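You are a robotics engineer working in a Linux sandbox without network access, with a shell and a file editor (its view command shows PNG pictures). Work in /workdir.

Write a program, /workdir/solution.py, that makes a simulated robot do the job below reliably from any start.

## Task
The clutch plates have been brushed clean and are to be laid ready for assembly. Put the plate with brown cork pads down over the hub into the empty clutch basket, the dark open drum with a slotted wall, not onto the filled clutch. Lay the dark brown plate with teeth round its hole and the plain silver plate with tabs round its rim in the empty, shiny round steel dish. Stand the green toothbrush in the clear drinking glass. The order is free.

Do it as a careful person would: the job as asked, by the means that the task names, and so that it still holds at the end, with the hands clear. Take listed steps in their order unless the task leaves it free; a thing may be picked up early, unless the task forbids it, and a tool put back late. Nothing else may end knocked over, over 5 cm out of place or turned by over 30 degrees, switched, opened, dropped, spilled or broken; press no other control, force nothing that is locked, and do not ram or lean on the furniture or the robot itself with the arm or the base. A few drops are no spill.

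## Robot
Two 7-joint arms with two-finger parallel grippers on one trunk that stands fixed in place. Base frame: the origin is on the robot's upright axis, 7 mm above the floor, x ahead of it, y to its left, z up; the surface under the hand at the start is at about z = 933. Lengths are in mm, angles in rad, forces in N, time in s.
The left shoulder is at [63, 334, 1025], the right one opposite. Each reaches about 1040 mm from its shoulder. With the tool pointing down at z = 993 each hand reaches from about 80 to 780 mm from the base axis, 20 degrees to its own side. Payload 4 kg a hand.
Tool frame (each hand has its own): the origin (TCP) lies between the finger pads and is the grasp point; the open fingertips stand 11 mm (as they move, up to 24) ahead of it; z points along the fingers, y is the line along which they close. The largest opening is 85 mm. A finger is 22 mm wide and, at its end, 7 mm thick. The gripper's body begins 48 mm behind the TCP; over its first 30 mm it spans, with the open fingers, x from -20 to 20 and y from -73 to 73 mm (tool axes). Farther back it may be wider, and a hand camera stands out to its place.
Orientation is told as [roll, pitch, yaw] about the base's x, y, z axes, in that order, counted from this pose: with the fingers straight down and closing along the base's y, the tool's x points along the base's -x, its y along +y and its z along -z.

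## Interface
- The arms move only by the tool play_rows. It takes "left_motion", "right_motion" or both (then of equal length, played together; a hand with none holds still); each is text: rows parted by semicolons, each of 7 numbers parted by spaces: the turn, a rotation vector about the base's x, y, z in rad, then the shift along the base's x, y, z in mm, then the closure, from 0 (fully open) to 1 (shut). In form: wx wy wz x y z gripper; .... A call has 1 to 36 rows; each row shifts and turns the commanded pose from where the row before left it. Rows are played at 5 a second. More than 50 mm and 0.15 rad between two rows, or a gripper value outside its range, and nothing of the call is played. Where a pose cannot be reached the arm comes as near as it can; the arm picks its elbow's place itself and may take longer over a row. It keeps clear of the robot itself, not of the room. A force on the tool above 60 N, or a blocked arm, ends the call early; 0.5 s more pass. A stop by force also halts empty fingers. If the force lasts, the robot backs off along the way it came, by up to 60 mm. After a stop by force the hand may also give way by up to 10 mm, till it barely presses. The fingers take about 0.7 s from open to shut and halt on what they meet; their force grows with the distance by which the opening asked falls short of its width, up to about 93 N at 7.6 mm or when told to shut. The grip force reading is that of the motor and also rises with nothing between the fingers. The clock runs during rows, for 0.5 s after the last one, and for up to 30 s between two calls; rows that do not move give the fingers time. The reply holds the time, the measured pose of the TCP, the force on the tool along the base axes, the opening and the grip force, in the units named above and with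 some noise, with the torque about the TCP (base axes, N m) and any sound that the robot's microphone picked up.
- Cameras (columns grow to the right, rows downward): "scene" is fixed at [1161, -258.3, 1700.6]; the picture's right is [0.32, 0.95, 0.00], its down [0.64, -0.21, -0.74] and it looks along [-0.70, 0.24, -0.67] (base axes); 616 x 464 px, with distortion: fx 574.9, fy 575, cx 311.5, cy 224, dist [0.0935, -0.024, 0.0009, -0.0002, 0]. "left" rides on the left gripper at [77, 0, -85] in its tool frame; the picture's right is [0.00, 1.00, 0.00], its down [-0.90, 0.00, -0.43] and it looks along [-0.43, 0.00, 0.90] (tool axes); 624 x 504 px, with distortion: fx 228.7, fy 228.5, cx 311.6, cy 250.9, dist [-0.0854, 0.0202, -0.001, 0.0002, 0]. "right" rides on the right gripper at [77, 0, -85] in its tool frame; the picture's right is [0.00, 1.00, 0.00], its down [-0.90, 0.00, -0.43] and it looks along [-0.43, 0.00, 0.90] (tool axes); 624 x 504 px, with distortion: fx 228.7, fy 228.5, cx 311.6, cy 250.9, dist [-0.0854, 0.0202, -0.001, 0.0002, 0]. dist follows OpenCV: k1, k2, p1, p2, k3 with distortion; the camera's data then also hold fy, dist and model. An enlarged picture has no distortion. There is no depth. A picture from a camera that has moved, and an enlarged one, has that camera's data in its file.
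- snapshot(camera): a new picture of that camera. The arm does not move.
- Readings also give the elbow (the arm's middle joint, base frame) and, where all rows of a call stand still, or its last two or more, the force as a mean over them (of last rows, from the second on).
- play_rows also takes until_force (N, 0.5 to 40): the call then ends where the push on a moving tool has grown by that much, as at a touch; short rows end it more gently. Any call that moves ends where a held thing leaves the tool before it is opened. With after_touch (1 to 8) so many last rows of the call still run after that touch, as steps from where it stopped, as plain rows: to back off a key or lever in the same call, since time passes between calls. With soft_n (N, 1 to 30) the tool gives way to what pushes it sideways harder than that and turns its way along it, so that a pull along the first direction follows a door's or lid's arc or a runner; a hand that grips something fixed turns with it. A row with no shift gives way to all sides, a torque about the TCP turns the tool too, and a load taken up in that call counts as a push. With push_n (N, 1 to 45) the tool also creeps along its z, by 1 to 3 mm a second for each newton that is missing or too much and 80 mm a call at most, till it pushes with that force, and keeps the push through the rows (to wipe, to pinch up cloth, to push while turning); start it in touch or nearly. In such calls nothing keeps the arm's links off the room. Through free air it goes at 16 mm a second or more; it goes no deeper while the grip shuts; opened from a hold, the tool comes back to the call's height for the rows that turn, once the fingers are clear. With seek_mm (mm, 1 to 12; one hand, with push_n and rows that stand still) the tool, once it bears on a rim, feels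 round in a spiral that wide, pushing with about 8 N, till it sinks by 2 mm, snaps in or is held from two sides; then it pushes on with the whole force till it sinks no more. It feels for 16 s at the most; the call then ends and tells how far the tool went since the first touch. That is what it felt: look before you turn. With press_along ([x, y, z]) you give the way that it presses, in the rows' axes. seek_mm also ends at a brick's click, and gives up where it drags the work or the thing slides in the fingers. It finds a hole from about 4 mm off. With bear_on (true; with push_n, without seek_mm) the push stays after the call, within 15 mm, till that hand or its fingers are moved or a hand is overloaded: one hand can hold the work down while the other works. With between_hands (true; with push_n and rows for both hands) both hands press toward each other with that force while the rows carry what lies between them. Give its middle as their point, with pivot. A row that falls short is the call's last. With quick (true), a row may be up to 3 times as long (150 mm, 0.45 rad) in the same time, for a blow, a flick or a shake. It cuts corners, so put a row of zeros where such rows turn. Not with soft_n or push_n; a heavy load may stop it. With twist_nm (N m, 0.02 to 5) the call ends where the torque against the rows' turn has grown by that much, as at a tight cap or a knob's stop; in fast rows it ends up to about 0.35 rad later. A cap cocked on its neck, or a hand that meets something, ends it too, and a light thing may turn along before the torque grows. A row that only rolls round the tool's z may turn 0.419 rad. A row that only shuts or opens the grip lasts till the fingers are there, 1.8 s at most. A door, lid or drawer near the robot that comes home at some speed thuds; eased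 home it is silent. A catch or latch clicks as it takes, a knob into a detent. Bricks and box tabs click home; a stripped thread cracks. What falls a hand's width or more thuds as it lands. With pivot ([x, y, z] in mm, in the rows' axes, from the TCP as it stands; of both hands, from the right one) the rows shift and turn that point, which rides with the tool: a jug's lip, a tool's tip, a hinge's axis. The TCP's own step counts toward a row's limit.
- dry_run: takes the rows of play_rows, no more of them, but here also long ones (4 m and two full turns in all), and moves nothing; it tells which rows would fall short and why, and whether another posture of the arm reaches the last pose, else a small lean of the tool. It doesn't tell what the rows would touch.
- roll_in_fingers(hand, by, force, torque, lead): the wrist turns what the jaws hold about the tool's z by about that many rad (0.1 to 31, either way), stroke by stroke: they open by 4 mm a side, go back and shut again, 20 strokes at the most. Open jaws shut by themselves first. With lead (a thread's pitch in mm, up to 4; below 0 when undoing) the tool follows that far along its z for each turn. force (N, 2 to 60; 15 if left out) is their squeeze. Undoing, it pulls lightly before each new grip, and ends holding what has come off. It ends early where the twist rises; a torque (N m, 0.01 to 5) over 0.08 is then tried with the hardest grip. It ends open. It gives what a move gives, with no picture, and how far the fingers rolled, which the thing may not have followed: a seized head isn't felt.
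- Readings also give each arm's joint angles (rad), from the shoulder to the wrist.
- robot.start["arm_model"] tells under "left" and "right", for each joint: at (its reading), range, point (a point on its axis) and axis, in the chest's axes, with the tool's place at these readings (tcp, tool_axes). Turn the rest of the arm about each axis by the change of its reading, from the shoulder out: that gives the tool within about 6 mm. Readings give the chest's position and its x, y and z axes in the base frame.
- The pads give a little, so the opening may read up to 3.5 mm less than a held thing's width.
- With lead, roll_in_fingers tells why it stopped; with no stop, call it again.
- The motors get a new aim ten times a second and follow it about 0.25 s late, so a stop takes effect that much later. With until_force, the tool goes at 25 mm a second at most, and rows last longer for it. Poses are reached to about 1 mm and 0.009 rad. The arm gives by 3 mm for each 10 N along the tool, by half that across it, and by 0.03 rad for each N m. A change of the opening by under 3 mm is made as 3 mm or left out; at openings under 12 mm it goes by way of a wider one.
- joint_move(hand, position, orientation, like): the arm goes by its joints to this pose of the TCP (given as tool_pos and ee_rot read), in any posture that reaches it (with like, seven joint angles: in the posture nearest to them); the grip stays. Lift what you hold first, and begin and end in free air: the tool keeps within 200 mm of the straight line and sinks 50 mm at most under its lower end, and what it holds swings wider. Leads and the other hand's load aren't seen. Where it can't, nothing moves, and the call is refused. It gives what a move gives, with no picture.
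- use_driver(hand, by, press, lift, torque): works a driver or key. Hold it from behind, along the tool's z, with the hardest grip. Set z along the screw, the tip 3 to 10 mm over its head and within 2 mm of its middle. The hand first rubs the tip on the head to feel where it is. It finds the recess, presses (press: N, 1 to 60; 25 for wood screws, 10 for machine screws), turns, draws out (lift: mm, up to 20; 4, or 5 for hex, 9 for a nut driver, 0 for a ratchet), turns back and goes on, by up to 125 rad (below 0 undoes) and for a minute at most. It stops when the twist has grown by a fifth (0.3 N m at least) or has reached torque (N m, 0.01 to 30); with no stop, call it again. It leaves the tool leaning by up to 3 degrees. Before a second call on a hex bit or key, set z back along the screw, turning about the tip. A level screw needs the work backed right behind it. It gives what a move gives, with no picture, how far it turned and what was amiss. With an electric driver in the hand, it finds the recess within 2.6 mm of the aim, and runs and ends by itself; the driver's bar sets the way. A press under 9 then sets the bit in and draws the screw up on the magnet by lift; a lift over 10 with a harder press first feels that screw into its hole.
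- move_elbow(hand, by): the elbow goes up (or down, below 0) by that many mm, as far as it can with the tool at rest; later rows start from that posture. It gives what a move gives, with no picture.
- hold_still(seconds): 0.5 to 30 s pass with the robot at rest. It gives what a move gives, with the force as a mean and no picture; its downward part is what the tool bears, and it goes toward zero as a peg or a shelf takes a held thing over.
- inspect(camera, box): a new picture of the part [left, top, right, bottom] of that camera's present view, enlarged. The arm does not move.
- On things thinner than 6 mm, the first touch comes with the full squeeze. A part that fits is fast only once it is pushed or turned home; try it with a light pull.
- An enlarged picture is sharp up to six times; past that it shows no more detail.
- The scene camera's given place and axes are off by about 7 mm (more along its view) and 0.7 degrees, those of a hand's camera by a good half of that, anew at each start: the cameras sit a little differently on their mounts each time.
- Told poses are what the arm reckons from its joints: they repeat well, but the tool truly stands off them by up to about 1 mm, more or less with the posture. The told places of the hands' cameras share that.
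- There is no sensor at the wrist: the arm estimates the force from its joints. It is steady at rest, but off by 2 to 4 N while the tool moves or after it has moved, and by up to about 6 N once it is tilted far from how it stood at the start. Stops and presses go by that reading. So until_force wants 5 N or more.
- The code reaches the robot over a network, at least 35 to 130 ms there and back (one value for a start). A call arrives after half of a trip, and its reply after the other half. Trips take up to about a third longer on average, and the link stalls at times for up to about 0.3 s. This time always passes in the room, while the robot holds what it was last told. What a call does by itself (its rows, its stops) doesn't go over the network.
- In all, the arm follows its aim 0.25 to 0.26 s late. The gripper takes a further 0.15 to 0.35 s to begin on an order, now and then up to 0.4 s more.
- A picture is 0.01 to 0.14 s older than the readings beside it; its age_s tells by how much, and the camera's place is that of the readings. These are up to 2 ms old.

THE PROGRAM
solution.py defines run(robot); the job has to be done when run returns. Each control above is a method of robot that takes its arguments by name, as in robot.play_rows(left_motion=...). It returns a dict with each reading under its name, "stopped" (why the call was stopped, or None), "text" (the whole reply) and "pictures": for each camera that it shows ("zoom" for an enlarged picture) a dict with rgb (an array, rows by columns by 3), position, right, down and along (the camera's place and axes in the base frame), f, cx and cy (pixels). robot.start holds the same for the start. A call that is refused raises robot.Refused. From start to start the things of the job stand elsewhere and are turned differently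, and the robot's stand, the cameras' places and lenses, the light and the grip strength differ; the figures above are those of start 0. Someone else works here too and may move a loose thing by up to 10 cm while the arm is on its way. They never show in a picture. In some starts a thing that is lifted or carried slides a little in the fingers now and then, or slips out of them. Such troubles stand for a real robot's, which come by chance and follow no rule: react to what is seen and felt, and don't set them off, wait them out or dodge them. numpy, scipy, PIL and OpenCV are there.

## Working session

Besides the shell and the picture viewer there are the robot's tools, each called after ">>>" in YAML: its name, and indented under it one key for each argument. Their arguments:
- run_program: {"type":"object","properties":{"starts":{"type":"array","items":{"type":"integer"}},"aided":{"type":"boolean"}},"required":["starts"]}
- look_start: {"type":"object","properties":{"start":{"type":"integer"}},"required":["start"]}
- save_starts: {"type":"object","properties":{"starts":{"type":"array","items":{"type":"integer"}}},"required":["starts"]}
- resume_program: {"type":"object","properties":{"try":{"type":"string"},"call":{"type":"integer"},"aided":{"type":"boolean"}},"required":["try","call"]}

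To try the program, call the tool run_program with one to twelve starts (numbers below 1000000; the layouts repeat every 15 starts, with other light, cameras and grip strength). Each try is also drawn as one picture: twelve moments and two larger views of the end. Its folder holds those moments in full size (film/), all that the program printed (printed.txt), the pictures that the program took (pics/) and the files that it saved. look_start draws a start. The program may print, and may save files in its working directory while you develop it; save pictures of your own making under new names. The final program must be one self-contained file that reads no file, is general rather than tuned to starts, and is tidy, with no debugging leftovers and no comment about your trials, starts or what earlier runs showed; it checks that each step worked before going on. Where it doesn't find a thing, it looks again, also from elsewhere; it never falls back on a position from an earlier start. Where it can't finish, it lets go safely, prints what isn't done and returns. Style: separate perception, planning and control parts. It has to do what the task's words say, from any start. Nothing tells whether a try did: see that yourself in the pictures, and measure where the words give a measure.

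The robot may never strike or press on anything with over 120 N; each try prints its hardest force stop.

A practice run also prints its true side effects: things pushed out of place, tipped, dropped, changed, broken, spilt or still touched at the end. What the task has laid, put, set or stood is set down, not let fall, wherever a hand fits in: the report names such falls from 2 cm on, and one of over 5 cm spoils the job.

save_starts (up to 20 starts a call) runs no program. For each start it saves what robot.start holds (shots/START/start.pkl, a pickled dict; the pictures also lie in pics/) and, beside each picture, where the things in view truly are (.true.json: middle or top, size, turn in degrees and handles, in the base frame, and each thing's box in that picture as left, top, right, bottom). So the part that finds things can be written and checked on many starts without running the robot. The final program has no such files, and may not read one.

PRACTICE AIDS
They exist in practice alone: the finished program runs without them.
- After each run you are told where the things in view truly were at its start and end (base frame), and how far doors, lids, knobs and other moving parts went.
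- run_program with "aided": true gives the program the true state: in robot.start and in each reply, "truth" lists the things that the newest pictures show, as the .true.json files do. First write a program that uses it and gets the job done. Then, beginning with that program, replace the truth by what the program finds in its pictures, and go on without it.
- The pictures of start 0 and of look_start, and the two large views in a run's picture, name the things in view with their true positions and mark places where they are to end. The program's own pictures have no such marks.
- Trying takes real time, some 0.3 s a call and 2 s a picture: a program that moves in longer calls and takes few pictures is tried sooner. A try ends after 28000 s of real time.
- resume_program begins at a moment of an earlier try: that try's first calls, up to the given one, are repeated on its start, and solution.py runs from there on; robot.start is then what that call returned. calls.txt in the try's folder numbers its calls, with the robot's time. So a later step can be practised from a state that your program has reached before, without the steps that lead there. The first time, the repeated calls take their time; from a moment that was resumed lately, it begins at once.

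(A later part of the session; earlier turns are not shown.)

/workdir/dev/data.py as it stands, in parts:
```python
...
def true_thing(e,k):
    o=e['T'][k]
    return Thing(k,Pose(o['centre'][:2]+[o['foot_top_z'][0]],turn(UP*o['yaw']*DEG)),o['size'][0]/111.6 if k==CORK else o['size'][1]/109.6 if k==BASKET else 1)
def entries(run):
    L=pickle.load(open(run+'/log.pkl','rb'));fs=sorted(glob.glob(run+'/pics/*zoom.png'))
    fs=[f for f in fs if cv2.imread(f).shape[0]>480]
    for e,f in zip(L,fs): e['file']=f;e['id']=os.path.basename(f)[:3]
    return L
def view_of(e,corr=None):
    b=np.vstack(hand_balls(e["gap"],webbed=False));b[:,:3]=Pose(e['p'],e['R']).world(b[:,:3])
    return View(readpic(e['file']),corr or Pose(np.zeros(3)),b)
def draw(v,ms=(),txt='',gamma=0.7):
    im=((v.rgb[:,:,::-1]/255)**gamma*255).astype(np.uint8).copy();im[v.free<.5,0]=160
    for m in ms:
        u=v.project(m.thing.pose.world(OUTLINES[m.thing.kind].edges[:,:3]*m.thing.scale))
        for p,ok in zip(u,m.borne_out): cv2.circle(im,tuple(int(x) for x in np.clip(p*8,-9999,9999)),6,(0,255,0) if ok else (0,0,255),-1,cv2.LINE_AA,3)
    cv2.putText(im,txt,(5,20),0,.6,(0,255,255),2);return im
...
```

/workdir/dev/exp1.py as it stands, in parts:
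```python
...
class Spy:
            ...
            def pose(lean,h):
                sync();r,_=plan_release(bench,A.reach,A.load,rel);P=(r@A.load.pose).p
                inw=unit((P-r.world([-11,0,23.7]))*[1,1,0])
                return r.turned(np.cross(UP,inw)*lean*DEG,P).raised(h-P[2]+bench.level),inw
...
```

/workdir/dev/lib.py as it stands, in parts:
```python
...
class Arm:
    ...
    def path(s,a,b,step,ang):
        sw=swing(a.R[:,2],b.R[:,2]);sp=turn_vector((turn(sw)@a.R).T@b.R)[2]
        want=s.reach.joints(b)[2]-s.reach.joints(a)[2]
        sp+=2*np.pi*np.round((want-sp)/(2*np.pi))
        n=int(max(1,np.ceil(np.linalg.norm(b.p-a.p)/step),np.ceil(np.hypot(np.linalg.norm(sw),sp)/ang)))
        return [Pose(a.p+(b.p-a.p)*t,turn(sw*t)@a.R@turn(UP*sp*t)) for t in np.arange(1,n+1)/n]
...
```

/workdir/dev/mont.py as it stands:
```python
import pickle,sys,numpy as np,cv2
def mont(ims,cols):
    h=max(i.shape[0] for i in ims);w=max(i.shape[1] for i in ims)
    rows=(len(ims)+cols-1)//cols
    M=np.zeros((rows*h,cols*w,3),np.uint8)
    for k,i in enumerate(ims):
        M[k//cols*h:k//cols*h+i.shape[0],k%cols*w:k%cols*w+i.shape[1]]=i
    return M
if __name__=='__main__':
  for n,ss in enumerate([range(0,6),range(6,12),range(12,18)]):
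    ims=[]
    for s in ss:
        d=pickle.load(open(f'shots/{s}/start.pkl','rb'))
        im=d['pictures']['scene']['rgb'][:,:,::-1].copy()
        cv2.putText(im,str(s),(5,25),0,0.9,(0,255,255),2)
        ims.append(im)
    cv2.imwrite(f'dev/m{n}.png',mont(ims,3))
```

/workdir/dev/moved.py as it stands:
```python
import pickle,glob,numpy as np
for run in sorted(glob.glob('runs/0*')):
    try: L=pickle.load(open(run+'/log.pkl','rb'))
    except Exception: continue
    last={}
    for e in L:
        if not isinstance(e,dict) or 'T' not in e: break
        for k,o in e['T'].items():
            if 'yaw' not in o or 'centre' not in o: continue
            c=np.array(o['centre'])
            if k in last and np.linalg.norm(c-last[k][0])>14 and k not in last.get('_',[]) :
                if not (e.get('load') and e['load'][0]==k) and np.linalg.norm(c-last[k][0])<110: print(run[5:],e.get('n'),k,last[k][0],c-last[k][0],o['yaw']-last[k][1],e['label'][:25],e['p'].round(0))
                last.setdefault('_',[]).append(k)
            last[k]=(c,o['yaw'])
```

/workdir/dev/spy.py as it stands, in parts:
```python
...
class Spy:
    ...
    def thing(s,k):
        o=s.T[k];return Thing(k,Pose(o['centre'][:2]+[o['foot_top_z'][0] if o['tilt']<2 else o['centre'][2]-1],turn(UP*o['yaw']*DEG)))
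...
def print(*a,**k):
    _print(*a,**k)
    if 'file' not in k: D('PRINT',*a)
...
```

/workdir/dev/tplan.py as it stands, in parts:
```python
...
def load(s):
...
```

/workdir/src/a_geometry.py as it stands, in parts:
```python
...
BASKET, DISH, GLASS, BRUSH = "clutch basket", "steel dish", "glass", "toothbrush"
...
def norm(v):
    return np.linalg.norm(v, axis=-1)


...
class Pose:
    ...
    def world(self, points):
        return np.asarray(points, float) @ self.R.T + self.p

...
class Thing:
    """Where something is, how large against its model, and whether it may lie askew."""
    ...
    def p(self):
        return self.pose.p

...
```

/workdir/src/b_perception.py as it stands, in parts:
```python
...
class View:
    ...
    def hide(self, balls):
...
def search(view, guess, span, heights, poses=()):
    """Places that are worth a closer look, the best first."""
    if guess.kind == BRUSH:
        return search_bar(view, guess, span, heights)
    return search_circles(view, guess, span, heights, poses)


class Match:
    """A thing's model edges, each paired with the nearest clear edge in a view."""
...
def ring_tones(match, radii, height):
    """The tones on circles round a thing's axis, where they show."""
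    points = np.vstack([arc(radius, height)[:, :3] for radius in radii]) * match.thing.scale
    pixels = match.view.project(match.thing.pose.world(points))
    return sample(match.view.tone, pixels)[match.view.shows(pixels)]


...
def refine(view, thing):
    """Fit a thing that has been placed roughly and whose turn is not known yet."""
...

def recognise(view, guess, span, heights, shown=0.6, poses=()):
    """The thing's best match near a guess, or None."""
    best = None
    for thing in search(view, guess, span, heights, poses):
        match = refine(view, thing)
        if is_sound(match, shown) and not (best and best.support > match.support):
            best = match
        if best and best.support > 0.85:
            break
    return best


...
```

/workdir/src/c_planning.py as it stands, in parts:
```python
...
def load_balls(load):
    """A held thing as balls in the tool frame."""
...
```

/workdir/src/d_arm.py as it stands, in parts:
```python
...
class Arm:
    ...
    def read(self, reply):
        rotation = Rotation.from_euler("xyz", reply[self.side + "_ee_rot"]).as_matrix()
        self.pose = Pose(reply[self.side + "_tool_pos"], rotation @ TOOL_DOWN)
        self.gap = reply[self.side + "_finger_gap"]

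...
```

>>> run_program:
  starts: [2,6,8,9,13,0,1,3,11,14]
  aided: true

```text
start 2: the program ran to its end; ended at 393 s after 282 calls; force stops 0; side effects: none; picture: runs/015_start2/film.png
truly, at the start (base frame, mm): cork-lined clutch plate middle [821.0, 205.0, 944.0], turned -98.0 degrees; clutch basket top [707.0, 42.0, 945.0], turned -92.0 degrees; toothed clutch plate middle [631.0, -157.0, 988.0], turned -92.0 degrees; steel parts dish middle [865.0, -3.0, 963.0], turned -92.0 degrees; tabbed clutch plate middle [651.0, 214.0, 993.0], turned -92.0 degrees; green toothbrush middle [582.0, 163.0, 950.0], turned -91.0 degrees; tumbler middle [477.0, -359.0, 988.0], turned 82.0 degrees; wood offcut middle [631.0, -157.0, 965.0], turned -2.0 degrees
truly, at the end (base frame, mm): cork-lined clutch plate middle [706.0, 41.0, 947.0], turned -93.0 degrees; clutch basket top [706.0, 41.0, 945.0], turned -92.0 degrees; toothed clutch plate middle [866.0, -6.0, 959.0], turned -90.0 degrees; steel parts dish middle [866.0, -2.0, 963.0], turned -91.0 degrees; tabbed clutch plate middle [870.0, 1.0, 957.0], turned -30.0 degrees; green toothbrush middle [482.0, -386.0, 1034.0], turned -83.0 degrees; tumbler middle [477.0, -359.0, 988.0], turned 82.0 degrees
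truly, parts that move: idle screw of the near carburettor turns from 0 (shut) to 720 (open) degrees: 0 at the start, 0 to 0 on the way, 0 at the end
tabbed plate: the tabbed plate has moved
tabbed plate: stopped in row 4 (left hand): the held thing left the tool
Done.

start 6: the program ran to its end; ended at 322 s after 249 calls; force stops 0; side effects: none; picture: runs/015_start6/film.png
truly, at the start (base frame, mm): cork-lined clutch plate middle [830.0, 246.0, 943.0], turned 6.0 degrees; clutch basket top [495.0, 167.0, 944.0], turned -88.0 degrees; toothed clutch plate middle [432.0, -35.0, 987.0], turned -88.0 degrees; steel parts dish middle [656.0, 133.0, 962.0], turned -88.0 degrees; tabbed clutch plate middle [429.0, 336.0, 992.0], turned -88.0 degrees; green toothbrush middle [300.0, 337.0, 948.0], turned -91.0 degrees; tumbler middle [441.0, -204.0, 987.0], turned -60.0 degrees; wood offcut middle [432.0, -35.0, 964.0], turned 2.0 degrees; empty clutch basket middle [495.0, 167.0, 966.0], turned -88.0 degrees; wood offcut middle [459.0, 346.0, 966.0], turned -88.0 degrees; hardwood board middle [688.0, -75.0, 947.0], turned -88.0 degrees; red rag middle [710.0, -44.0, 958.0], its own corners [[573.0, -11.0, 953.0], [652.0, -139.0, 954.0], [830.0, -118.0, 952.0], [721.0, 55.0, 953.0]], 54% lying open
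truly, at the end (base frame, mm): cork-lined clutch plate middle [495.0, 167.0, 946.0], turned -87.0 degrees; clutch basket top [495.0, 167.0, 944.0], turned -88.0 degrees; toothed clutch plate middle [657.0, 132.0, 957.0], turned -120.0 degrees; steel parts dish middle [656.0, 133.0, 962.0], turned -88.0 degrees; tabbed clutch plate middle [660.0, 133.0, 956.0], turned 131.0 degrees; green toothbrush middle [448.0, -230.0, 1033.0], turned -75.0 degrees; tumbler middle [441.0, -204.0, 987.0], turned -60.0 degrees; oiling brush middle [537.0, -497.0, 949.0], turned 92.0 degrees; wood offcut middle [459.0, 346.0, 966.0], turned -88.0 degrees
truly, parts that move: idle screw of the near carburettor turns from 0 (shut) to 720 (open) degrees: 0 at the start, 0 to 0 on the way, 0 at the end
tabbed plate: the tabbed plate has moved
Done.

start 8: the program ran to its end; ended at 343 s after 236 calls; force stops 0; side effects: none; picture: runs/015_start8/film.png
truly, at the start (base frame, mm): cork-lined clutch plate middle [764.0, 306.0, 939.0], turned -127.0 degrees; clutch basket top [549.0, 148.0, 941.0], turned -88.0 degrees; toothed clutch plate middle [486.0, -55.0, 983.0], turned -88.0 degrees; steel parts dish middle [710.0, 114.0, 959.0], turned -88.0 degrees; tabbed clutch plate middle [483.0, 317.0, 988.0], turned -88.0 degrees; green toothbrush middle [416.0, 104.0, 945.0], turned 123.0 degrees; tumbler middle [460.0, -360.0, 984.0], turned -53.0 degrees; wood offcut middle [486.0, -55.0, 960.0], turned 2.0 degrees; empty clutch basket middle [549.0, 148.0, 963.0], turned -88.0 degrees
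truly, at the end (base frame, mm): cork-lined clutch plate middle [550.0, 148.0, 942.0], turned -148.0 degrees; clutch basket top [549.0, 148.0, 941.0], turned -88.0 degrees; toothed clutch plate middle [712.0, 109.0, 954.0], turned -91.0 degrees; steel parts dish middle [710.0, 114.0, 959.0], turned -88.0 degrees; tabbed clutch plate middle [712.0, 116.0, 952.0], turned -30.0 degrees; green toothbrush middle [472.0, -384.0, 1029.0], turned -65.0 degrees; tumbler middle [460.0, -360.0, 984.0], turned -53.0 degrees
truly, parts that move: idle screw of the near carburettor turns from 0 (shut) to 720 (open) degrees: 0 at the start, 0 to 0 on the way, 0 at the end
cork plate: the cork plate has moved
cork plate: stopped in row 4 (left hand): the held thing left the tool
Done.

start 9: the program ran to its end; ended at 321 s after 232 calls; force stops 0; side effects: none; picture: runs/015_start9/film.png
truly, at the start (base frame, mm): cork-lined clutch plate middle [665.0, 225.0, 941.0], turned 157.0 degrees; clutch basket top [532.0, 65.0, 942.0], turned -89.0 degrees; toothed clutch plate middle [464.0, -136.0, 985.0], turned -89.0 degrees; steel parts dish middle [693.0, 26.0, 960.0], turned -89.0 degrees; tabbed clutch plate middle [471.0, 236.0, 990.0], turned -89.0 degrees; green toothbrush middle [304.0, -36.0, 946.0], turned -77.0 degrees; tumbler middle [383.0, -430.0, 985.0], turned -41.0 degrees; wood offcut middle [464.0, -136.0, 962.0], turned 1.0 degrees; wood offcut middle [501.0, 245.0, 964.0], turned -89.0 degrees; empty clutch basket middle [532.0, 65.0, 965.0], turned -89.0 degrees
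truly, at the end (base frame, mm): cork-lined clutch plate middle [530.0, 66.0, 944.0], turned 90.0 degrees; clutch basket top [531.0, 65.0, 942.0], turned -89.0 degrees; toothed clutch plate middle [694.0, 19.0, 955.0], turned -100.0 degrees; steel parts dish middle [693.0, 26.0, 960.0], turned -89.0 degrees; tabbed clutch plate middle [694.0, 26.0, 954.0], turned -30.0 degrees; green toothbrush middle [382.0, -457.0, 1032.0], turned -90.0 degrees; tumbler middle [383.0, -431.0, 985.0], turned -41.0 degrees; oiling brush middle [557.0, -600.0, 947.0], turned 91.0 degrees
cork plate: the cork plate has moved
Done.

start 13: the program ran to its end; ended at 341 s after 242 calls; force stops 0; side effects: none; picture: runs/015_start13/film.png
truly, at the start (base frame, mm): cork-lined clutch plate middle [741.0, 270.0, 938.0], turned 135.0 degrees; clutch basket top [535.0, 121.0, 939.0], turned -87.0 degrees; toothed clutch plate middle [474.0, -82.0, 982.0], turned -87.0 degrees; steel parts dish middle [696.0, 88.0, 957.0], turned -87.0 degrees; tabbed clutch plate middle [467.0, 289.0, 987.0], turned -87.0 degrees; green toothbrush middle [355.0, 227.0, 944.0], turned -100.0 degrees; tumbler middle [514.0, -385.0, 982.0], turned 88.0 degrees; wood offcut middle [474.0, -82.0, 959.0], turned 3.0 degrees; wood offcut middle [497.0, 299.0, 961.0], turned -87.0 degrees; empty clutch basket middle [535.0, 121.0, 962.0], turned -87.0 degrees
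truly, at the end (base frame, mm): cork-lined clutch plate middle [534.0, 120.0, 941.0], turned 92.0 degrees; clutch basket top [535.0, 121.0, 939.0], turned -87.0 degrees; toothed clutch plate middle [696.0, 82.0, 953.0], turned -125.0 degrees; steel parts dish middle [697.0, 88.0, 957.0], turned -87.0 degrees; tabbed clutch plate middle [700.0, 90.0, 951.0], turned -30.0 degrees; green toothbrush middle [512.0, -334.0, 1029.0], turned -76.0 degrees; tumbler middle [507.0, -306.0, 982.0], turned 88.0 degrees
toothbrush: stopped in row 7 (left hand): the held thing left the tool
toothbrush: the toothbrush has moved
Done.

start 0: the program ran to its end; ended at 403 s after 292 calls; force stops 0; side effects: none; picture: runs/015_start0/film.png
truly, at the start (base frame, mm): cork-lined clutch plate middle [695.0, 202.0, 935.0], turned 35.0 degrees; clutch basket top [562.0, 66.0, 936.0], turned -94.0 degrees; toothed clutch plate middle [477.0, -128.0, 979.0], turned -94.0 degrees; steel parts dish middle [718.0, 15.0, 954.0], turned -94.0 degrees; tabbed clutch plate middle [515.0, 242.0, 984.0], turned -94.0 degrees; green toothbrush middle [382.0, 206.0, 940.0], turned 118.0 degrees; tumbler middle [475.0, -292.0, 979.0], turned 57.0 degrees; wood offcut middle [477.0, -128.0, 955.0], turned -4.0 degrees; wood offcut middle [545.0, 248.0, 958.0], turned -94.0 degrees; empty clutch basket middle [562.0, 66.0, 958.0], turned -94.0 degrees
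truly, at the end (base frame, mm): cork-lined clutch plate middle [561.0, 67.0, 937.0], turned -94.0 degrees; clutch basket top [562.0, 66.0, 936.0], turned -94.0 degrees; toothed clutch plate middle [720.0, 9.0, 949.0], turned -101.0 degrees; steel parts dish middle [718.0, 15.0, 954.0], turned -94.0 degrees; tabbed clutch plate middle [722.0, 16.0, 948.0], turned -31.0 degrees; green toothbrush middle [477.0, -319.0, 1025.0], turned -85.0 degrees; tumbler middle [475.0, -292.0, 979.0], turned 57.0 degrees; oiling brush middle [531.0, -598.0, 940.0], turned 86.0 degrees
truly, parts that move: idle screw of the near carburettor turns from 0 (shut) to 720 (open) degrees: 0 at the start, 0 to 0 on the way, 0 at the end
toothbrush: the toothbrush has moved
Done.

start 1: the program ran to its end; ended at 299 s after 209 calls; force stops 0; side effects: none; picture: runs/015_start1/film.png
truly, at the start (base frame, mm): cork-lined clutch plate middle [704.0, 329.0, 944.0], turned 168.0 degrees; clutch basket top [580.0, 99.0, 945.0], turned -89.0 degrees; toothed clutch plate middle [514.0, -103.0, 988.0], turned -89.0 degrees; steel parts dish middle [741.0, 62.0, 963.0], turned -89.0 degrees; tabbed clutch plate middle [517.0, 269.0, 993.0], turned -89.0 degrees; green toothbrush middle [357.0, 147.0, 950.0], turned -115.0 degrees; tumbler middle [453.0, -457.0, 988.0], turned -118.0 degrees; wood offcut middle [514.0, -103.0, 965.0], turned 1.0 degrees; empty clutch basket middle [580.0, 99.0, 967.0], turned -89.0 degrees
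truly, at the end (base frame, mm): cork-lined clutch plate middle [582.0, 98.0, 947.0], turned 31.0 degrees; clutch basket top [582.0, 99.0, 945.0], turned -89.0 degrees; toothed clutch plate middle [743.0, 59.0, 959.0], turned -100.0 degrees; steel parts dish middle [742.0, 62.0, 963.0], turned -88.0 degrees; tabbed clutch plate middle [743.0, 63.0, 957.0], turned -29.0 degrees; green toothbrush middle [458.0, -483.0, 1034.0], turned -79.0 degrees; tumbler middle [453.0, -457.0, 988.0], turned -118.0 degrees
truly, parts that move: idle screw of the near carburettor turns from 0 (shut) to 720 (open) degrees: 0 at the start, 0 to 0 on the way, 0 at the end
Done.

start 3: the program ran to its end; ended at 320 s after 237 calls; force stops 0; side effects: none; picture: runs/015_start3/film.png
truly, at the start (base frame, mm): cork-lined clutch plate middle [674.0, 333.0, 935.0], turned -158.0 degrees; clutch basket top [545.0, 104.0, 936.0], turned -90.0 degrees; toothed clutch plate middle [473.0, -96.0, 979.0], turned -90.0 degrees; steel parts dish middle [704.0, 62.0, 954.0], turned -90.0 degrees; tabbed clutch plate middle [486.0, 276.0, 984.0], turned -90.0 degrees; green toothbrush middle [332.0, 159.0, 940.0], turned -101.0 degrees; tumbler middle [343.0, -286.0, 979.0], turned 171.0 degrees; wood offcut middle [473.0, -96.0, 956.0], turned 0.0 degrees; empty clutch basket middle [545.0, 104.0, 959.0], turned -90.0 degrees
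truly, at the end (base frame, mm): cork-lined clutch plate middle [545.0, 104.0, 938.0], turned 149.0 degrees; clutch basket top [545.0, 104.0, 936.0], turned -91.0 degrees; toothed clutch plate middle [702.0, 56.0, 949.0], turned -134.0 degrees; steel parts dish middle [705.0, 63.0, 954.0], turned -90.0 degrees; tabbed clutch plate middle [708.0, 65.0, 948.0], turned -30.0 degrees; green toothbrush middle [351.0, -312.0, 1025.0], turned -74.0 degrees; tumbler middle [343.0, -286.0, 979.0], turned 171.0 degrees
Done.

start 11: the program ran to its end; ended at 284 s after 208 calls; force stops 0; side effects: none; picture: runs/015_start11/film.png
truly, at the start (base frame, mm): cork-lined clutch plate middle [811.0, 222.0, 949.0], turned -134.0 degrees; clutch basket top [569.0, 36.0, 950.0], turned -89.0 degrees; toothed clutch plate middle [503.0, -165.0, 993.0], turned -89.0 degrees; steel parts dish middle [730.0, 0.0, 968.0], turned -89.0 degrees; tabbed clutch plate middle [505.0, 206.0, 998.0], turned -89.0 degrees; green toothbrush middle [365.0, 152.0, 955.0], turned 34.0 degrees; tumbler middle [352.0, -325.0, 993.0], turned 98.0 degrees; wood offcut middle [503.0, -165.0, 970.0], turned 1.0 degrees; wood offcut middle [535.0, 216.0, 972.0], turned -89.0 degrees; empty clutch basket middle [569.0, 36.0, 972.0], turned -89.0 degrees
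truly, at the end (base frame, mm): cork-lined clutch plate middle [565.0, 37.0, 952.0], turned 91.0 degrees; clutch basket top [566.0, 37.0, 950.0], turned -89.0 degrees; toothed clutch plate middle [730.0, -6.0, 964.0], turned -106.0 degrees; steel parts dish middle [730.0, 0.0, 968.0], turned -89.0 degrees; tabbed clutch plate middle [733.0, 0.0, 962.0], turned -29.0 degrees; green toothbrush middle [349.0, -352.0, 1039.0], turned -95.0 degrees; tumbler middle [352.0, -325.0, 993.0], turned 98.0 degrees
Done.

start 14: the program ran to its end; ended at 322 s after 231 calls; force stops 0; side effects: none; picture: runs/015_start14/film.png
truly, at the start (base frame, mm): cork-lined clutch plate middle [783.0, 331.0, 943.0], turned -158.0 degrees; clutch basket top [588.0, 115.0, 944.0], turned -85.0 degrees; toothed clutch plate middle [536.0, -91.0, 987.0], turned -85.0 degrees; steel parts dish middle [751.0, 89.0, 962.0], turned -85.0 degrees; tabbed clutch plate middle [513.0, 280.0, 992.0], turned -85.0 degrees; green toothbrush middle [411.0, 141.0, 948.0], turned 100.0 degrees; tumbler middle [548.0, -326.0, 987.0], turned -41.0 degrees; wood offcut middle [536.0, -91.0, 963.0], turned 5.0 degrees; wood offcut middle [543.0, 291.0, 966.0], turned -85.0 degrees; empty clutch basket middle [588.0, 115.0, 967.0], turned -85.0 degrees
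truly, at the end (base frame, mm): cork-lined clutch plate middle [592.0, 115.0, 946.0], turned 155.0 degrees; clutch basket top [591.0, 115.0, 944.0], turned -85.0 degrees; toothed clutch plate middle [757.0, 89.0, 957.0], turned -85.0 degrees; steel parts dish middle [751.0, 89.0, 962.0], turned -85.0 degrees; tabbed clutch plate middle [754.0, 90.0, 956.0], turned -29.0 degrees; green toothbrush middle [562.0, -350.0, 1033.0], turned -58.0 degrees; tumbler middle [548.0, -326.0, 987.0], turned -41.0 degrees
toothed plate: stopped in row 5 (left hand): the held thing left the tool
Done.
```

```bash
cd /workdir && cat /tmp/b.txt; grep -E "glass|toothb|stands" runs/015_start13/debug.txt | cut -c1-130; python3 dev/moved.py | grep ^015; grep -h UNREAL runs/015*/debug.txt; grep -h "drawn" runs/015*/debug.txt | awk '{print $5,$NF}' | tr '\n' ' '
```

```text
2 [593. 236. 942.] -91 cl 15 toothb NONE
6 [379. 357. 941.] -91 cl 4 toothb NONE
120 2
 10.8 #5   recognis [scan] sup 0.95 vis 1.00 toothb 359,228,938 t0 s1.000 E 4.3,1.6,2.0 y-1 T0
 43.1 #23   recognis [scan] sup 0.92 vis 1.00 glass 510,-381,949 t0 s1.000 E -3.9,3.4,13.0 y0 T0
 46.8 #25   recognis [sight] sup 0.91 vis 1.00 glass 514,-383,945 t0 s1.000 E 0.8,1.9,9.9 y0 T0
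235.7 #185   recognis [sight] NONE glass 515,-386,936 t0 s1.032 E 8.6,-80.5,0.8 y0 T0
237.6 #188   recognis [scan] sup 0.99 vis 1.00 glass 507,-306,928 t0 s1.032 E 0.8,-0.7,-7.5 y0 T0
240.4 #190   recognis [sight] sup 0.99 vis 1.00 glass 506,-306,930 t0 s1.032 E -0.3,-1.0,-5.5 y0 T0
242.8 #192   recognis [sight] sup 0.96 vis 1.00 glass 507,-306,934 t0 s1.008 E 0.1,-0.3,-1.5 y0 T0
246.3 #194   recognis [sight] sup 0.96 vis 1.00 toothb 355,227,936 t0 s1.000 E 0.0,0.9,0.8 y-1 T0
253.3 #196   recognis [look_again] sup 0.95 vis 1.00 toothb 355,228,936 t0 s1.000 E 0.0,1.6,0.8 y-1 T0
255.9 #198   recognis [look_again] sup 0.96 vis 1.00 toothb 355,228,936 t0 s1.000 E 0.0,1.6,0.8 y-1 T0
261.6 #202  touch left pitch 12 toothb 355,229,935 t0 s1.008 E 0.2,2.3,-0.2 y-1 T0
266.7 #205 PRINT toothbrush: stopped in row 7 (left hand): the held thing left the tool
268.1 #206 let go toothb 359,104,976 t12 s1.008 E 10.1,-46.4,35.0 y2 T90
273.6 #209   recognis [sight] sup 0.96 vis 1.00 glass 506,-306,936 t0 s1.000 E -0.3,-0.1,0.4 y0 T0
276.9 #211   recognis [sight] sup 0.90 vis 0.92 toothb 351,132,936 t0 s1.008 E 2.6,-18.6,-5.2 y1 T90
284.1 #213   recognis [look_again] sup 0.90 vis 1.00 toothb 351,150,936 t0 s1.008 E 2.6,-0.9,-5.2 y1 T90
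284.1 #213 PRINT toothbrush: the toothbrush has moved
288.0 #215   recognis [sight] sup 0.95 vis 1.00 glass 506,-306,937 t0 s0.999 E -0.2,-0.0,1.1 y0 T0
291.4 #217   recognis [sight] sup 0.96 vis 0.95 toothb 351,153,936 t0 s1.008 E 2.6,2.1,-5.2 y1 T90
298.5 #219   recognis [look_again] sup 0.92 vis 1.00 toothb 351,154,936 t0 s1.008 E 2.6,3.2,-5.2 y1 T90
301.1 #221   recognis [look_again] sup 0.91 vis 1.00 toothb 351,156,936 t0 s1.008 E 2.6,5.7,-5.2 y1 T90
307.3 #225  touch left pitch 12 toothb 351,157,935 t0 s1.017 E 2.6,6.5,-6.2 y1 T90
314.5 #229   recognis [sight] sup 0.94 vis 1.00 glass 502,-305,941 t0 s1.000 E -4.8,0.4,5.4 y0 T0
317.6 #231   goal glass 504,-305,936 t0 s1.018 E -2.0,0.1,0.8 y0 T0 unseen
322.9 #233   goal glass 505,-304,936 t0 s1.018 E -1.2,1.6,0.8 y0 T0 
324.4 #234 let go toothb 515,-335,1031 t60 s1.017 E 3.6,-1.9,3.8 y6 T90
328.8 #237   recognis [sight] sup 0.90 vis 1.00 glass 507,-306,931 t0 s1.018 E 0.4,-0.7,-4.4 y0 T0
335.5 #241   stands 0.9696969696969697
015_start0 257 toothbrush [382. 206. 940.] [17. 65.  0.] 0.0 look_again<touch_down<pic [384. 204. 979.]
015_start13 185 glass [ 514. -385.  982.] [-7. 79.  0.] 0.0 sight<locate<attempt<work [ 466. -311. 1094.]
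015_start13 209 toothbrush [355. 227. 944.] [ -6. -76.  -1.] 8.0 sight<locate<attempt<work [ 464. -246. 1111.]
015_start2 43 tabbed plate [651. 214. 993.] [43. 16.  0.] -1.0 look_again<touch_down<pic [ 612.  225. 1035.]
015_start6 40 tabbed plate [429. 336. 992.] [29.  7.  0.] 0.0 look_again<touch_down<pic [ 389.  341. 1035.]
015_start8 152 cork plate [764. 306. 939.] [-68.  14.   0.] 0.0 look_again<touch_down<pic [727. 321. 977.]
015_start9 159 cork plate [665. 225. 941.] [37. 37.  0.] 0.0 look_again<touch_down<pic [681. 188. 978.]
 49.9 #28   UNREAL glass 919,-15,959 t0 s1.000 E 444.6,276.1,26.1 y0 T0
291.3 #235   UNREAL glass 918,-18,947 t0 s1.000 E 443.1,273.9,14.9 y0 T0
7.2 [17.1] 7.3 [10.9] 7.2 [17.5] 7.2 [10.2] 6.8 [18.2] 5.5 [13.5] 7.0 [14.8] 4.6 [12.2] 6.9 [15.7] 7.0 [12.6] 6.2 [16.1] 7.2 [14.0] 6.5 [13.8] 6.9 [17.0] 6.8 [10.4] 6.9 [15.6] 7.3 [10.1] 7.2 [16.1] 5.9 [12.6] 6.6 [18.7] 5.2 [11.5] 
```

View /workdir/runs/015_start13/film.png

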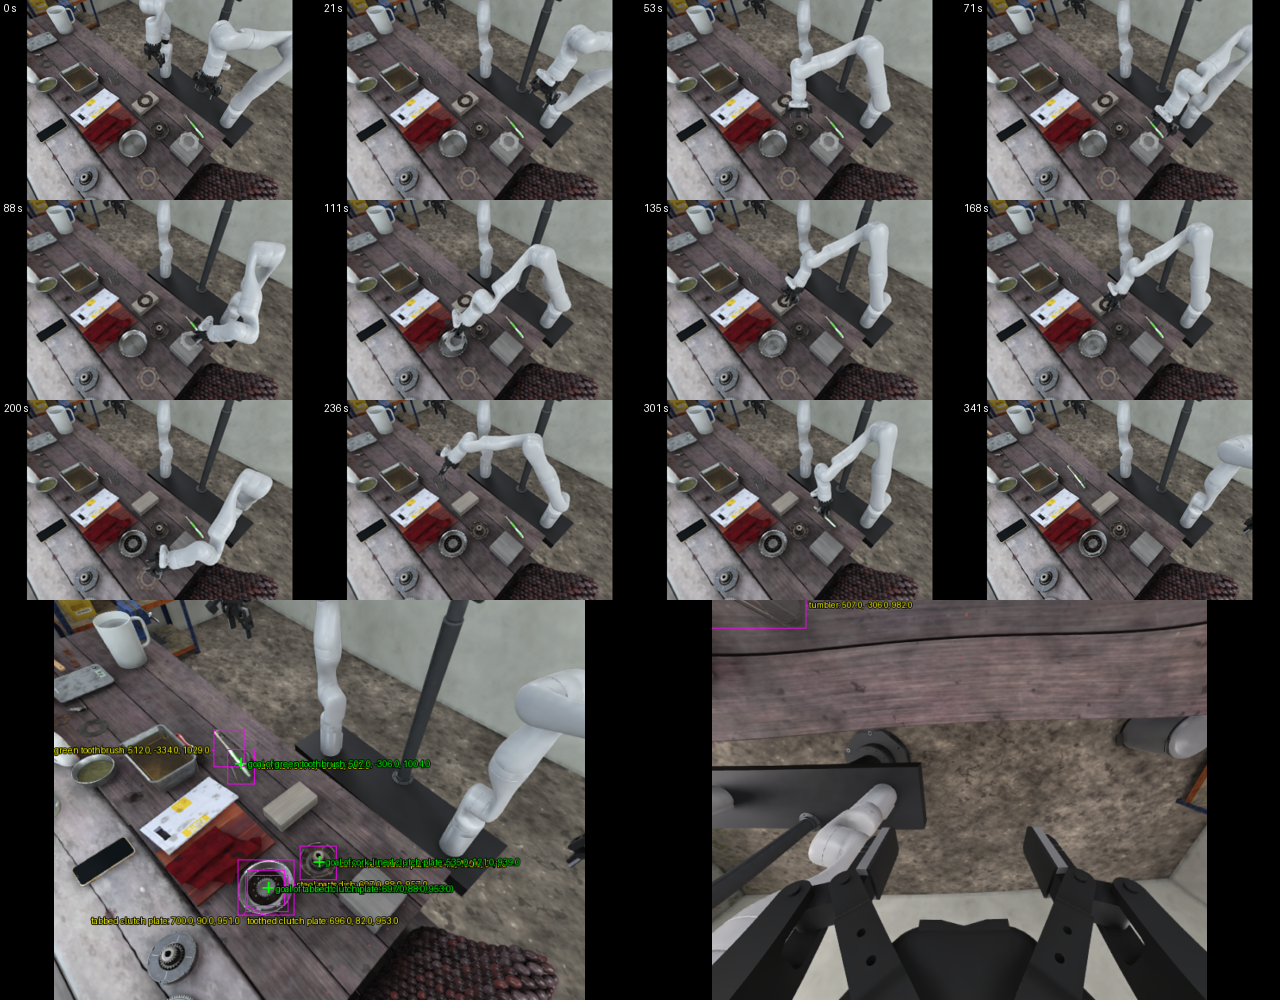

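```bash
cd /workdir && for s in 11 14; do echo == $s; awk '/touch left pitch 45/{f=1} f' runs/015_start$s/debug.txt | cut -c1-120 | head -11; done; echo == 0; grep -E "glass|stands" runs/015_start0/debug.txt | cut -c1-120
```

```text
== 11
205.7 #154  touch left pitch 45 cork p 810,220,946 t0 s0.961 E -0.3,-1.7,-0.5 y0 T0
208.7 #157   follow [check_load] sup 1.00 vis 0.59 cork p 810,220,956 t1 s0.961 E -0.1,-1.6,-0.9 y0 T0
208.7 #157 picked gap 19.9 force 40.6
214.0 #159   follow [check_load] sup 1.00 vis 0.60 cork p 568,36,1008 t0 s0.961 E -0.6,-0.6,0.2 y-0 T1
214.0 #160   goal clutch 568,36,947 t0 s0.945 E -0.5,0.3,0.1 y0 T0 
215.9 #162   goal clutch 568,36,947 t0 s0.945 E -0.9,0.4,0.1 y0 T0 
215.9 #163   follow [check_load] sup 0.98 vis 0.61 cork p 568,37,990 t0 s0.961 E -0.7,0.2,0.4 y-0 T1
218.5 #167   follow [check_load] sup 0.97 vis 0.61 cork p 567,36,990 t1 s0.961 E -0.4,-0.5,1.2 y0 T1
220.9 #171   follow [check_load] sup 0.99 vis 0.60 cork p 568,35,989 t1 s0.961 E -0.5,-0.2,-0.0 y0 T0
224.8 #175 let go cork p 567,36,990 t0 s0.961 E 2.9,-0.7,40.4 y0 T0
229.7 #178   recognis [sight] sup 0.99 vis 1.00 clutch 565,35,947 t0 s0.945 E -0.1,-1.1,0.1 y0 T0
== 14
205.8 #152  touch left pitch 45 toothe 562,4,940 t0 s1.005 E 0.1,-1.6,-0.2 y-1 T0
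209.0 #155   follow [check_load] sup 0.90 vis 0.53 toothe 561,4,949 t0 s1.005 E -0.2,-1.5,-0.0 y-1 T0
209.0 #155 picked gap 25.6 force 40.7
212.4 #157   follow [check_load] sup 0.90 vis 0.52 toothe 740,102,1009 t2 s1.005 E -0.5,-1.3,-1.0 y0 T4
212.4 #158   goal steel  751,87,942 t0 s1.009 E 0.5,-1.6,1.1 y-0 T0 
216.1 #160   goal steel  751,87,942 t0 s1.009 E 0.7,-1.7,1.1 y-0 T0 
217.8 #161 let go toothe 756,88,961 t0 s1.005 E -0.3,-0.8,4.2 y0 T0
222.2 #164   recognis [sight] sup 1.00 vis 1.00 steel  750,87,928 t0 s1.009 E -0.4,-1.5,-12.7 y-0 T0
223.7 #166   recognis [sight] sup 0.99 vis 1.00 toothe 756,87,955 t0 s1.005 E -0.7,-1.1,-1.8 y-0 T0
225.9 #168   recognis [sight] sup 0.99 vis 1.00 clutch 587,113,941 t0 s0.975 E -0.3,-1.1,0.8 y-0 T0
228.7 #170   recognis [sight] sup 1.00 vis 1.00 cork p 782,329,938 t0 s1.007 E -0.1,-1.2,-2.3 y0 T0
== 0
 47.7 #26   recognis [scan] sup 0.90 vis 1.00 glass 919,-15,959 t0 s1.000 E 444.6,276.1,26.1 y0 T0
 49.9 #28   recognis [sight] NONE glass 919,-15,959 t0 s1.000 E 444.6,276.1,26.1 y0 T0
 49.9 #28   UNREAL glass 919,-15,959 t0 s1.000 E 444.6,276.1,26.1 y0 T0
289.0 #233   recognis [scan] sup 0.93 vis 1.00 glass 918,-18,947 t0 s1.000 E 443.1,273.9,14.9 y0 T0
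291.3 #235   recognis [sight] sup 0.92 vis 1.00 glass 937,-10,938 t0 s1.000 E 462.8,281.8,5.7 y0 T0
291.3 #235   UNREAL glass 918,-18,947 t0 s1.000 E 443.1,273.9,14.9 y0 T0
309.8 #247   recognis [scan] sup 0.95 vis 1.00 glass 475,-289,939 t0 s1.000 E 0.8,2.9,6.8 y0 T0
312.5 #249   recognis [sight] sup 0.99 vis 1.00 glass 473,-291,937 t0 s1.000 E -1.9,0.2,4.9 y0 T0
315.6 #251   recognis [sight] sup 0.97 vis 1.00 glass 475,-292,930 t0 s1.016 E 0.8,-0.4,-2.4 y0 T0
337.6 #260   recognis [sight] sup 0.93 vis 1.00 glass 476,-292,932 t0 s1.004 E 1.0,-0.4,-0.9 y0 T0
377.0 #279   recognis [sight] sup 0.96 vis 1.00 glass 476,-287,938 t0 s0.998 E 1.4,4.3,5.8 y0 T0
380.3 #281   goal glass 475,-290,933 t0 s1.017 E 0.7,1.6,0.9 y0 T0 unseen
385.6 #283   goal glass 475,-290,933 t0 s1.017 E 0.7,1.6,0.9 y0 T0 unseen
392.1 #287   recognis [sight] sup 0.93 vis 1.00 glass 475,-292,930 t0 s1.017 E 0.8,-0.6,-2.9 y0 T0
397.9 #291   stands 0.9242424242424242
```

```bash
cd /workdir && cat > dev/gl.py <<'EOF'
exec(open('/workdir/dev/data.py').read())
out=[]
for run in sorted(glob.glob('runs/01[2-9]_*')+glob.glob('runs/0[2-9]*')):
    if os.path.exists(run+'/log.pkl'):
        L=entries(run)
        out+=[(run,e) for e in L if 'file' in e and e['T'] and (e['label'].startswith('scan') or any(c[1]==GLASS for c in e['calls']))]
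pickle.dump(out,open('dev/scans.pkl','wb'));print(len(out))
ims=[]
for run,e in out:
    if e['radius']<80 and norm(np.array(e['T'][GLASS]['centre'][:2])-e['point'][:2])<25 and e['label'].startswith('scan') and '015' in run:
        v=view_of(e,Pose(*e['corr']));c=[c for c in e['calls'] if c[1]==GLASS]
        ims.append(cv2.resize(draw(v,[],'%s %d %s'%(run[5:],e['n'],bool(c and c[0][7]))),(400,323)))
ims=ims[:12]
while len(ims)%4: ims.append(ims[0]*0)
cv2.imwrite('dev/a.png',np.vstack([np.hstack(ims[i:i+4]) for i in range(0,len(ims),4)]))
EOF
python3 dev/gl.py
```

```text
633
```

View /workdir/dev/a.png

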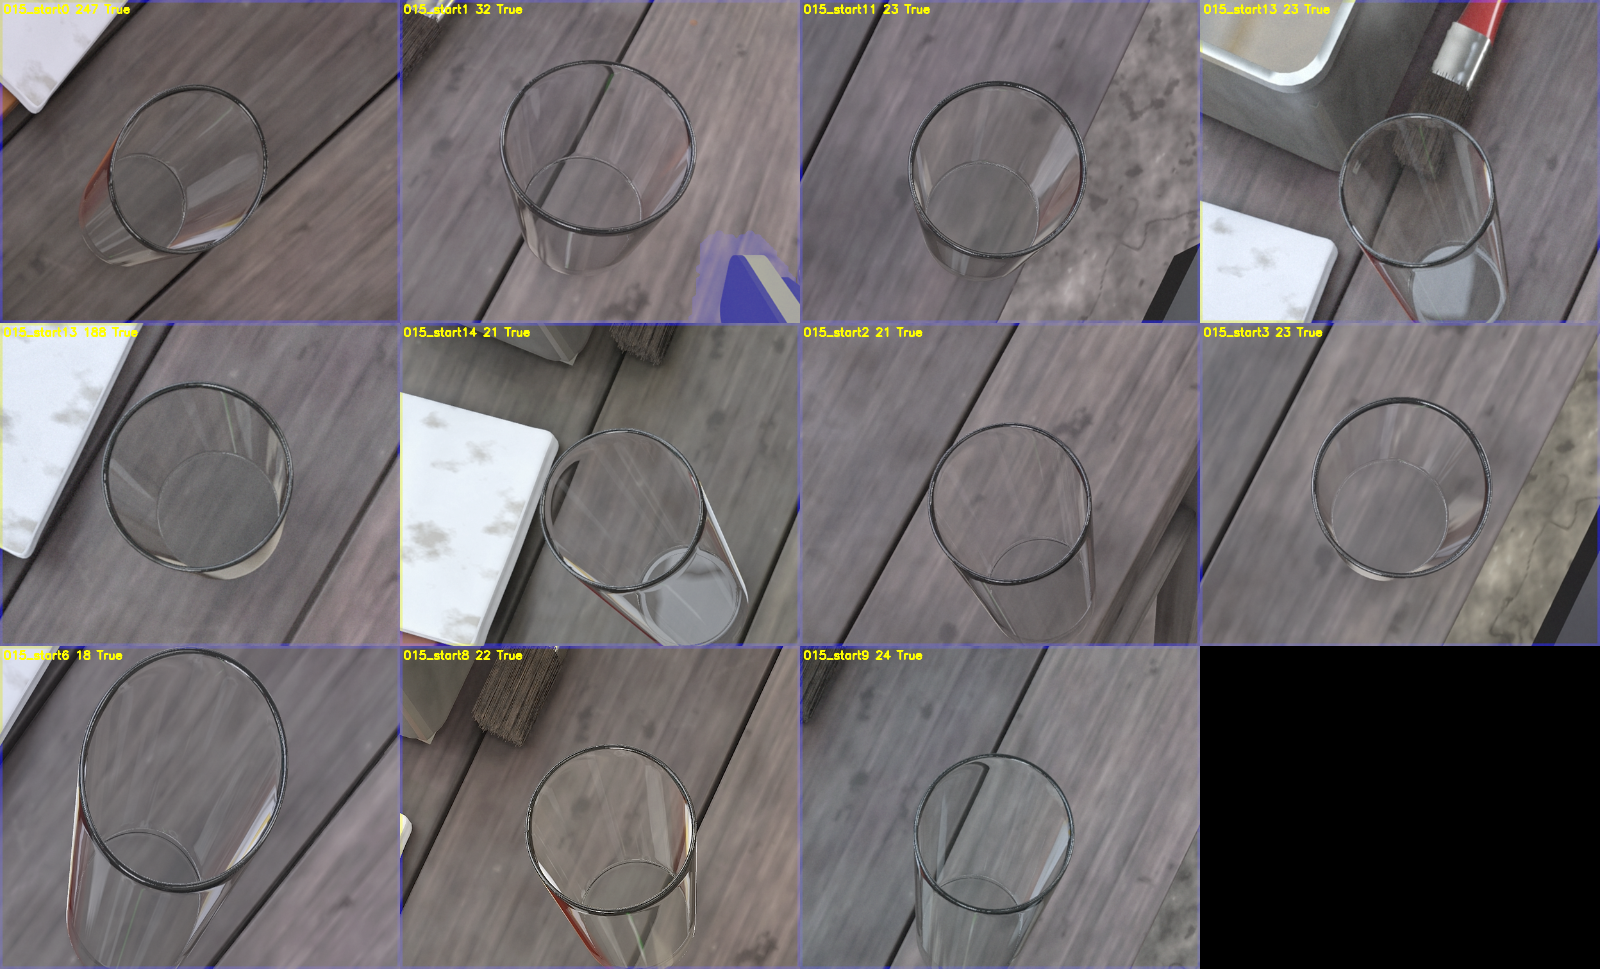

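```bash
cd /workdir && cat > dev/gl2.py <<'EOF'
exec(open('/workdir/dev/data.py').read())
S=pickle.load(open('dev/scans.pkl','rb'))
def feats(m):
    i=ring_tones(m,(5,10,15,20,25,30),91);o=ring_tones(m,(44,48),91);r=ring_tones(m,(38,),91)
    return (m.support,np.ptp(np.percentile(i.mean(1),(20,80))),np.median(i)-np.median(o),np.median(r)-np.median(i))
T,F,W=[],[],[]
for run,e in S:
    g=true_thing(e,GLASS);d=norm((g.p-e['point'])[:2])
    if e['radius']==220:
        if abs(g.p-e['point'])[:2].max()<190:
            v=view_of(e,Pose(*e['corr']));lv=e['point'][2];db=.07*(v.pose.p[2]-lv)+10
            ms=[refine(v,t) for t in search(v,Thing(GLASS,Pose(e['point'])),190,(lv-db,lv+db))]
            m=[m for m in ms if norm((m.thing.p-g.p)[:2])<25]
            W.append('%s:%d d%d %s'%(run[6:].replace('_start','/'),e['n'],d,'%.2f/%.1f'%(m[0].support,m[0].shown.mean()) if m else 'MISS vis %.1f'%Match(v,g,1).shown.mean()))
    else:
        for c in e['calls']:
            if c[1]==GLASS and c[0]=='recognise':
                v=view_of(e,Pose(*e['corr']));ms=[refine(v,t) for t in search(v,Thing(GLASS,Pose(c[2],c[3]),c[4]),*c[5][:2])]
                if ms:
                    m=max(ms,key=lambda m:m.support)
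                    if m.shown.mean()>.6: (T if norm((m.thing.p-g.p)[:2])<20 else F).append((run[6:],e['n'],*m.thing.p.astype(int).tolist(),*np.round(feats(m),2).tolist()))
print([w for w in W if 'MISS' in w or float(w.split()[-1][:4])<.8],len(W))
A=np.array([t[5:] for t in T]);print(len(T),A.min(0),A.max(0));print(sorted(T,key=lambda t:t[5])[:6])
for f in sorted(F,key=lambda t:-t[5])[:22]: print(f)
EOF
python3 dev/gl2.py
```

```text
['12/12:21 d99 0.76/1.0', '12/4:15 d243 MISS vis 0.3', '12/4:18 d197 MISS vis 0.3', '12/4:20 d181 0.68/1.0', '12/4:22 d231 MISS vis 0.3', '12/4:222 d1 0.57/1.0', '12/4:224 d35 0.51/1.0', '12/4:226 d181 0.79/1.0', '12/4:235 d1 0.57/1.0', '12/4:237 d35 0.56/1.0', '12/4:239 d181 0.78/1.0', '12/4:270 d1 0.56/1.0', '12/4:272 d35 0.52/1.0', '12/4:274 d181 0.79/1.0', '12/5:19 d68 0.72/1.0', '12/7:214 d0 0.57/1.0', '12/7:216 d39 0.41/1.0', '12/7:218 d233 0.62/0.6', '12/7:242 d0 0.46/1.0', '12/7:244 d39 0.59/1.0', '12/7:246 d233 0.60/0.6', '12/7:270 d0 0.52/1.0', '12/7:272 d39 0.44/1.0', '12/7:274 d233 0.67/0.6', '13/13:217 d188 0.70/1.0', '13/2:17 d77 0.74/1.0', '13/6:14 d159 0.77/0.8', '13/8:20 d60 0.65/1.0', '13/9:21 d81 0.73/1.0', '15/0:21 d94 0.66/1.0', '15/0:38 d118 0.67/1.0', '15/0:228 d94 0.65/1.0', '15/0:246 d118 0.75/1.0', '15/1:21 d119 0.77/0.7', '15/11:22 d54 0.73/1.0', '15/13:187 d80 0.77/1.0', '15/14:20 d149 0.73/1.0', '15/2:20 d77 0.78/1.0', '15/6:16 d159 0.79/0.8', '15/8:21 d60 0.74/1.0', '15/9:23 d81 0.73/1.0'] 49
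162 [ 0.65  0.09 -0.18 -0.64] [1.   1.07 0.18 0.08]
[('12_start4', 337, 517, -211, 932, 0.65, 0.86, 0.06, -0.14), ('12_start4', 277, 516, -209, 931, 0.67, 0.75, 0.04, -0.2), ('12_start5', 315, 330, -345, 950, 0.67, 0.81, -0.15, -0.32), ('12_start4', 229, 515, -208, 934, 0.68, 0.73, 0.04, -0.12), ('12_start4', 242, 515, -208, 933, 0.68, 0.76, 0.05, -0.18), ('12_start4', 264, 513, -207, 940, 0.68, 0.85, 0.06, -0.23)]
('13_start8', 309, 945, 143, 938, 0.97, 1.51, 0.22, -0.04)
('13_start8', 213, 946, 99, 933, 0.96, 1.41, 0.34, 0.14)
('13_start8', 196, 946, 100, 931, 0.95, 1.37, 0.35, 0.13)
('13_start8', 247, 940, 89, 938, 0.95, 1.23, 0.38, 0.12)
('13_start8', 268, 946, 96, 933, 0.95, 1.29, 0.36, 0.19)
('13_start8', 285, 948, 98, 930, 0.95, 1.31, 0.34, 0.2)
('13_start8', 301, 948, 130, 932, 0.94, 1.48, 0.23, -0.07)
('13_start8', 305, 946, 140, 937, 0.94, 1.49, 0.23, -0.04)
('15_start0', 233, 918, -18, 947, 0.93, 1.53, 0.37, 0.08)
('13_start8', 233, 934, 70, 930, 0.92, 1.53, 0.41, -0.15)
('15_start0', 235, 937, -10, 938, 0.92, 1.25, 0.33, 0.04)
('13_start8', 27, 910, 143, 955, 0.91, 1.55, 0.33, 0.23)
('13_start8', 241, 924, 61, 937, 0.91, 1.65, 0.37, -0.1)
('15_start0', 26, 918, -14, 960, 0.91, 1.44, 0.37, 0.06)
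('13_start8', 168, 939, 108, 933, 0.9, 1.56, 0.4, 0.1)
('15_start0', 28, 938, -6, 954, 0.88, 1.48, 0.32, 0.1)
('15_start0', 224, 565, 54, 947, 0.87, 0.61, 0.24, 0.39)
('13_start8', 7, 488, 181, 951, 0.86, 1.14, 0.21, -0.65)
('15_start11', 14, 572, 34, 962, 0.86, 0.3, 0.06, 0.58)
('12_start4', 12, 589, 191, 961, 0.82, 0.47, 0.03, 0.6)
('15_start1', 11, 596, 134, 961, 0.82, 0.56, -0.03, 0.65)
('15_start13', 11, 568, 160, 972, 0.82, 0.57, 0.03, 0.6)
```

```bash
cd /workdir && python3 - <<'EOF'
s=open('dev/gl2.py').read()
s=s.replace("np.median(i)-np.median(o),","np.median(abs(i-np.median(o,0))),").replace("if e['radius']==220:","if e['radius']==220:\n        continue")
s=s.replace("v=view_of(e,Pose(*e['corr']));ms=[refine(v,t) for t in search(v,Thing(GLASS,Pose(c[2]","v=view_of(e,Pose(*e['corr']))\n                if e['load']:\n                    b=load_balls(Thing(e['load'][0],Pose(*e['load'][1:3]),e['load'][3]));b[:,:3]=Pose(e['p'],e['R']).world(b[:,:3]);v.hide(b)\n                ms=[refine(v,t) for t in search(v,Thing(GLASS,Pose(c[2]")
s=s.replace("for f in sorted(F,key=lambda t:-t[5])[:22]: print(f)","print(sorted(T,key=lambda t:-t[7])[:4])\nfor f in [f for f in F if f[5]>.62 and f[7]<.42 and f[8]<.35]: print(f)")
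open('dev/gl2.py','w').write(s)
EOF
python3 dev/gl2.py
```

```text
[] 0
152 [ 0.88  0.09  0.04 -0.64] [1.   1.07 0.4  0.08]
[('12_start12', 293, 435, -254, 944, 0.88, 0.23, 0.11, -0.3), ('15_start9', 227, 382, -431, 936, 0.88, 0.29, 0.12, -0.39), ('12_start4', 240, 514, -209, 934, 0.89, 0.11, 0.05, -0.29), ('12_start12', 267, 436, -254, 940, 0.9, 0.24, 0.1, -0.21), ('12_start12', 323, 436, -255, 942, 0.9, 0.22, 0.1, -0.32), ('12_start12', 331, 436, -255, 939, 0.9, 0.21, 0.09, -0.32)]
[('15_start13', 229, 501, -305, 941, 0.95, 1.07, 0.4, -0.36), ('12_start5', 329, 331, -347, 946, 1.0, 0.18, 0.19, -0.32), ('12_start5', 207, 332, -348, 939, 1.0, 0.17, 0.18, -0.39), ('12_start5', 237, 331, -347, 946, 1.0, 0.17, 0.18, -0.32)]
('13_start8', 301, 948, 130, 932, 0.94, 1.48, 0.39, -0.07)
('13_start8', 305, 946, 140, 937, 0.94, 1.49, 0.4, -0.04)
('13_start8', 309, 945, 143, 938, 0.97, 1.51, 0.4, -0.04)
('15_start2', 9, 773, 216, 945, 0.64, 0.68, 0.14, 0.23)
```

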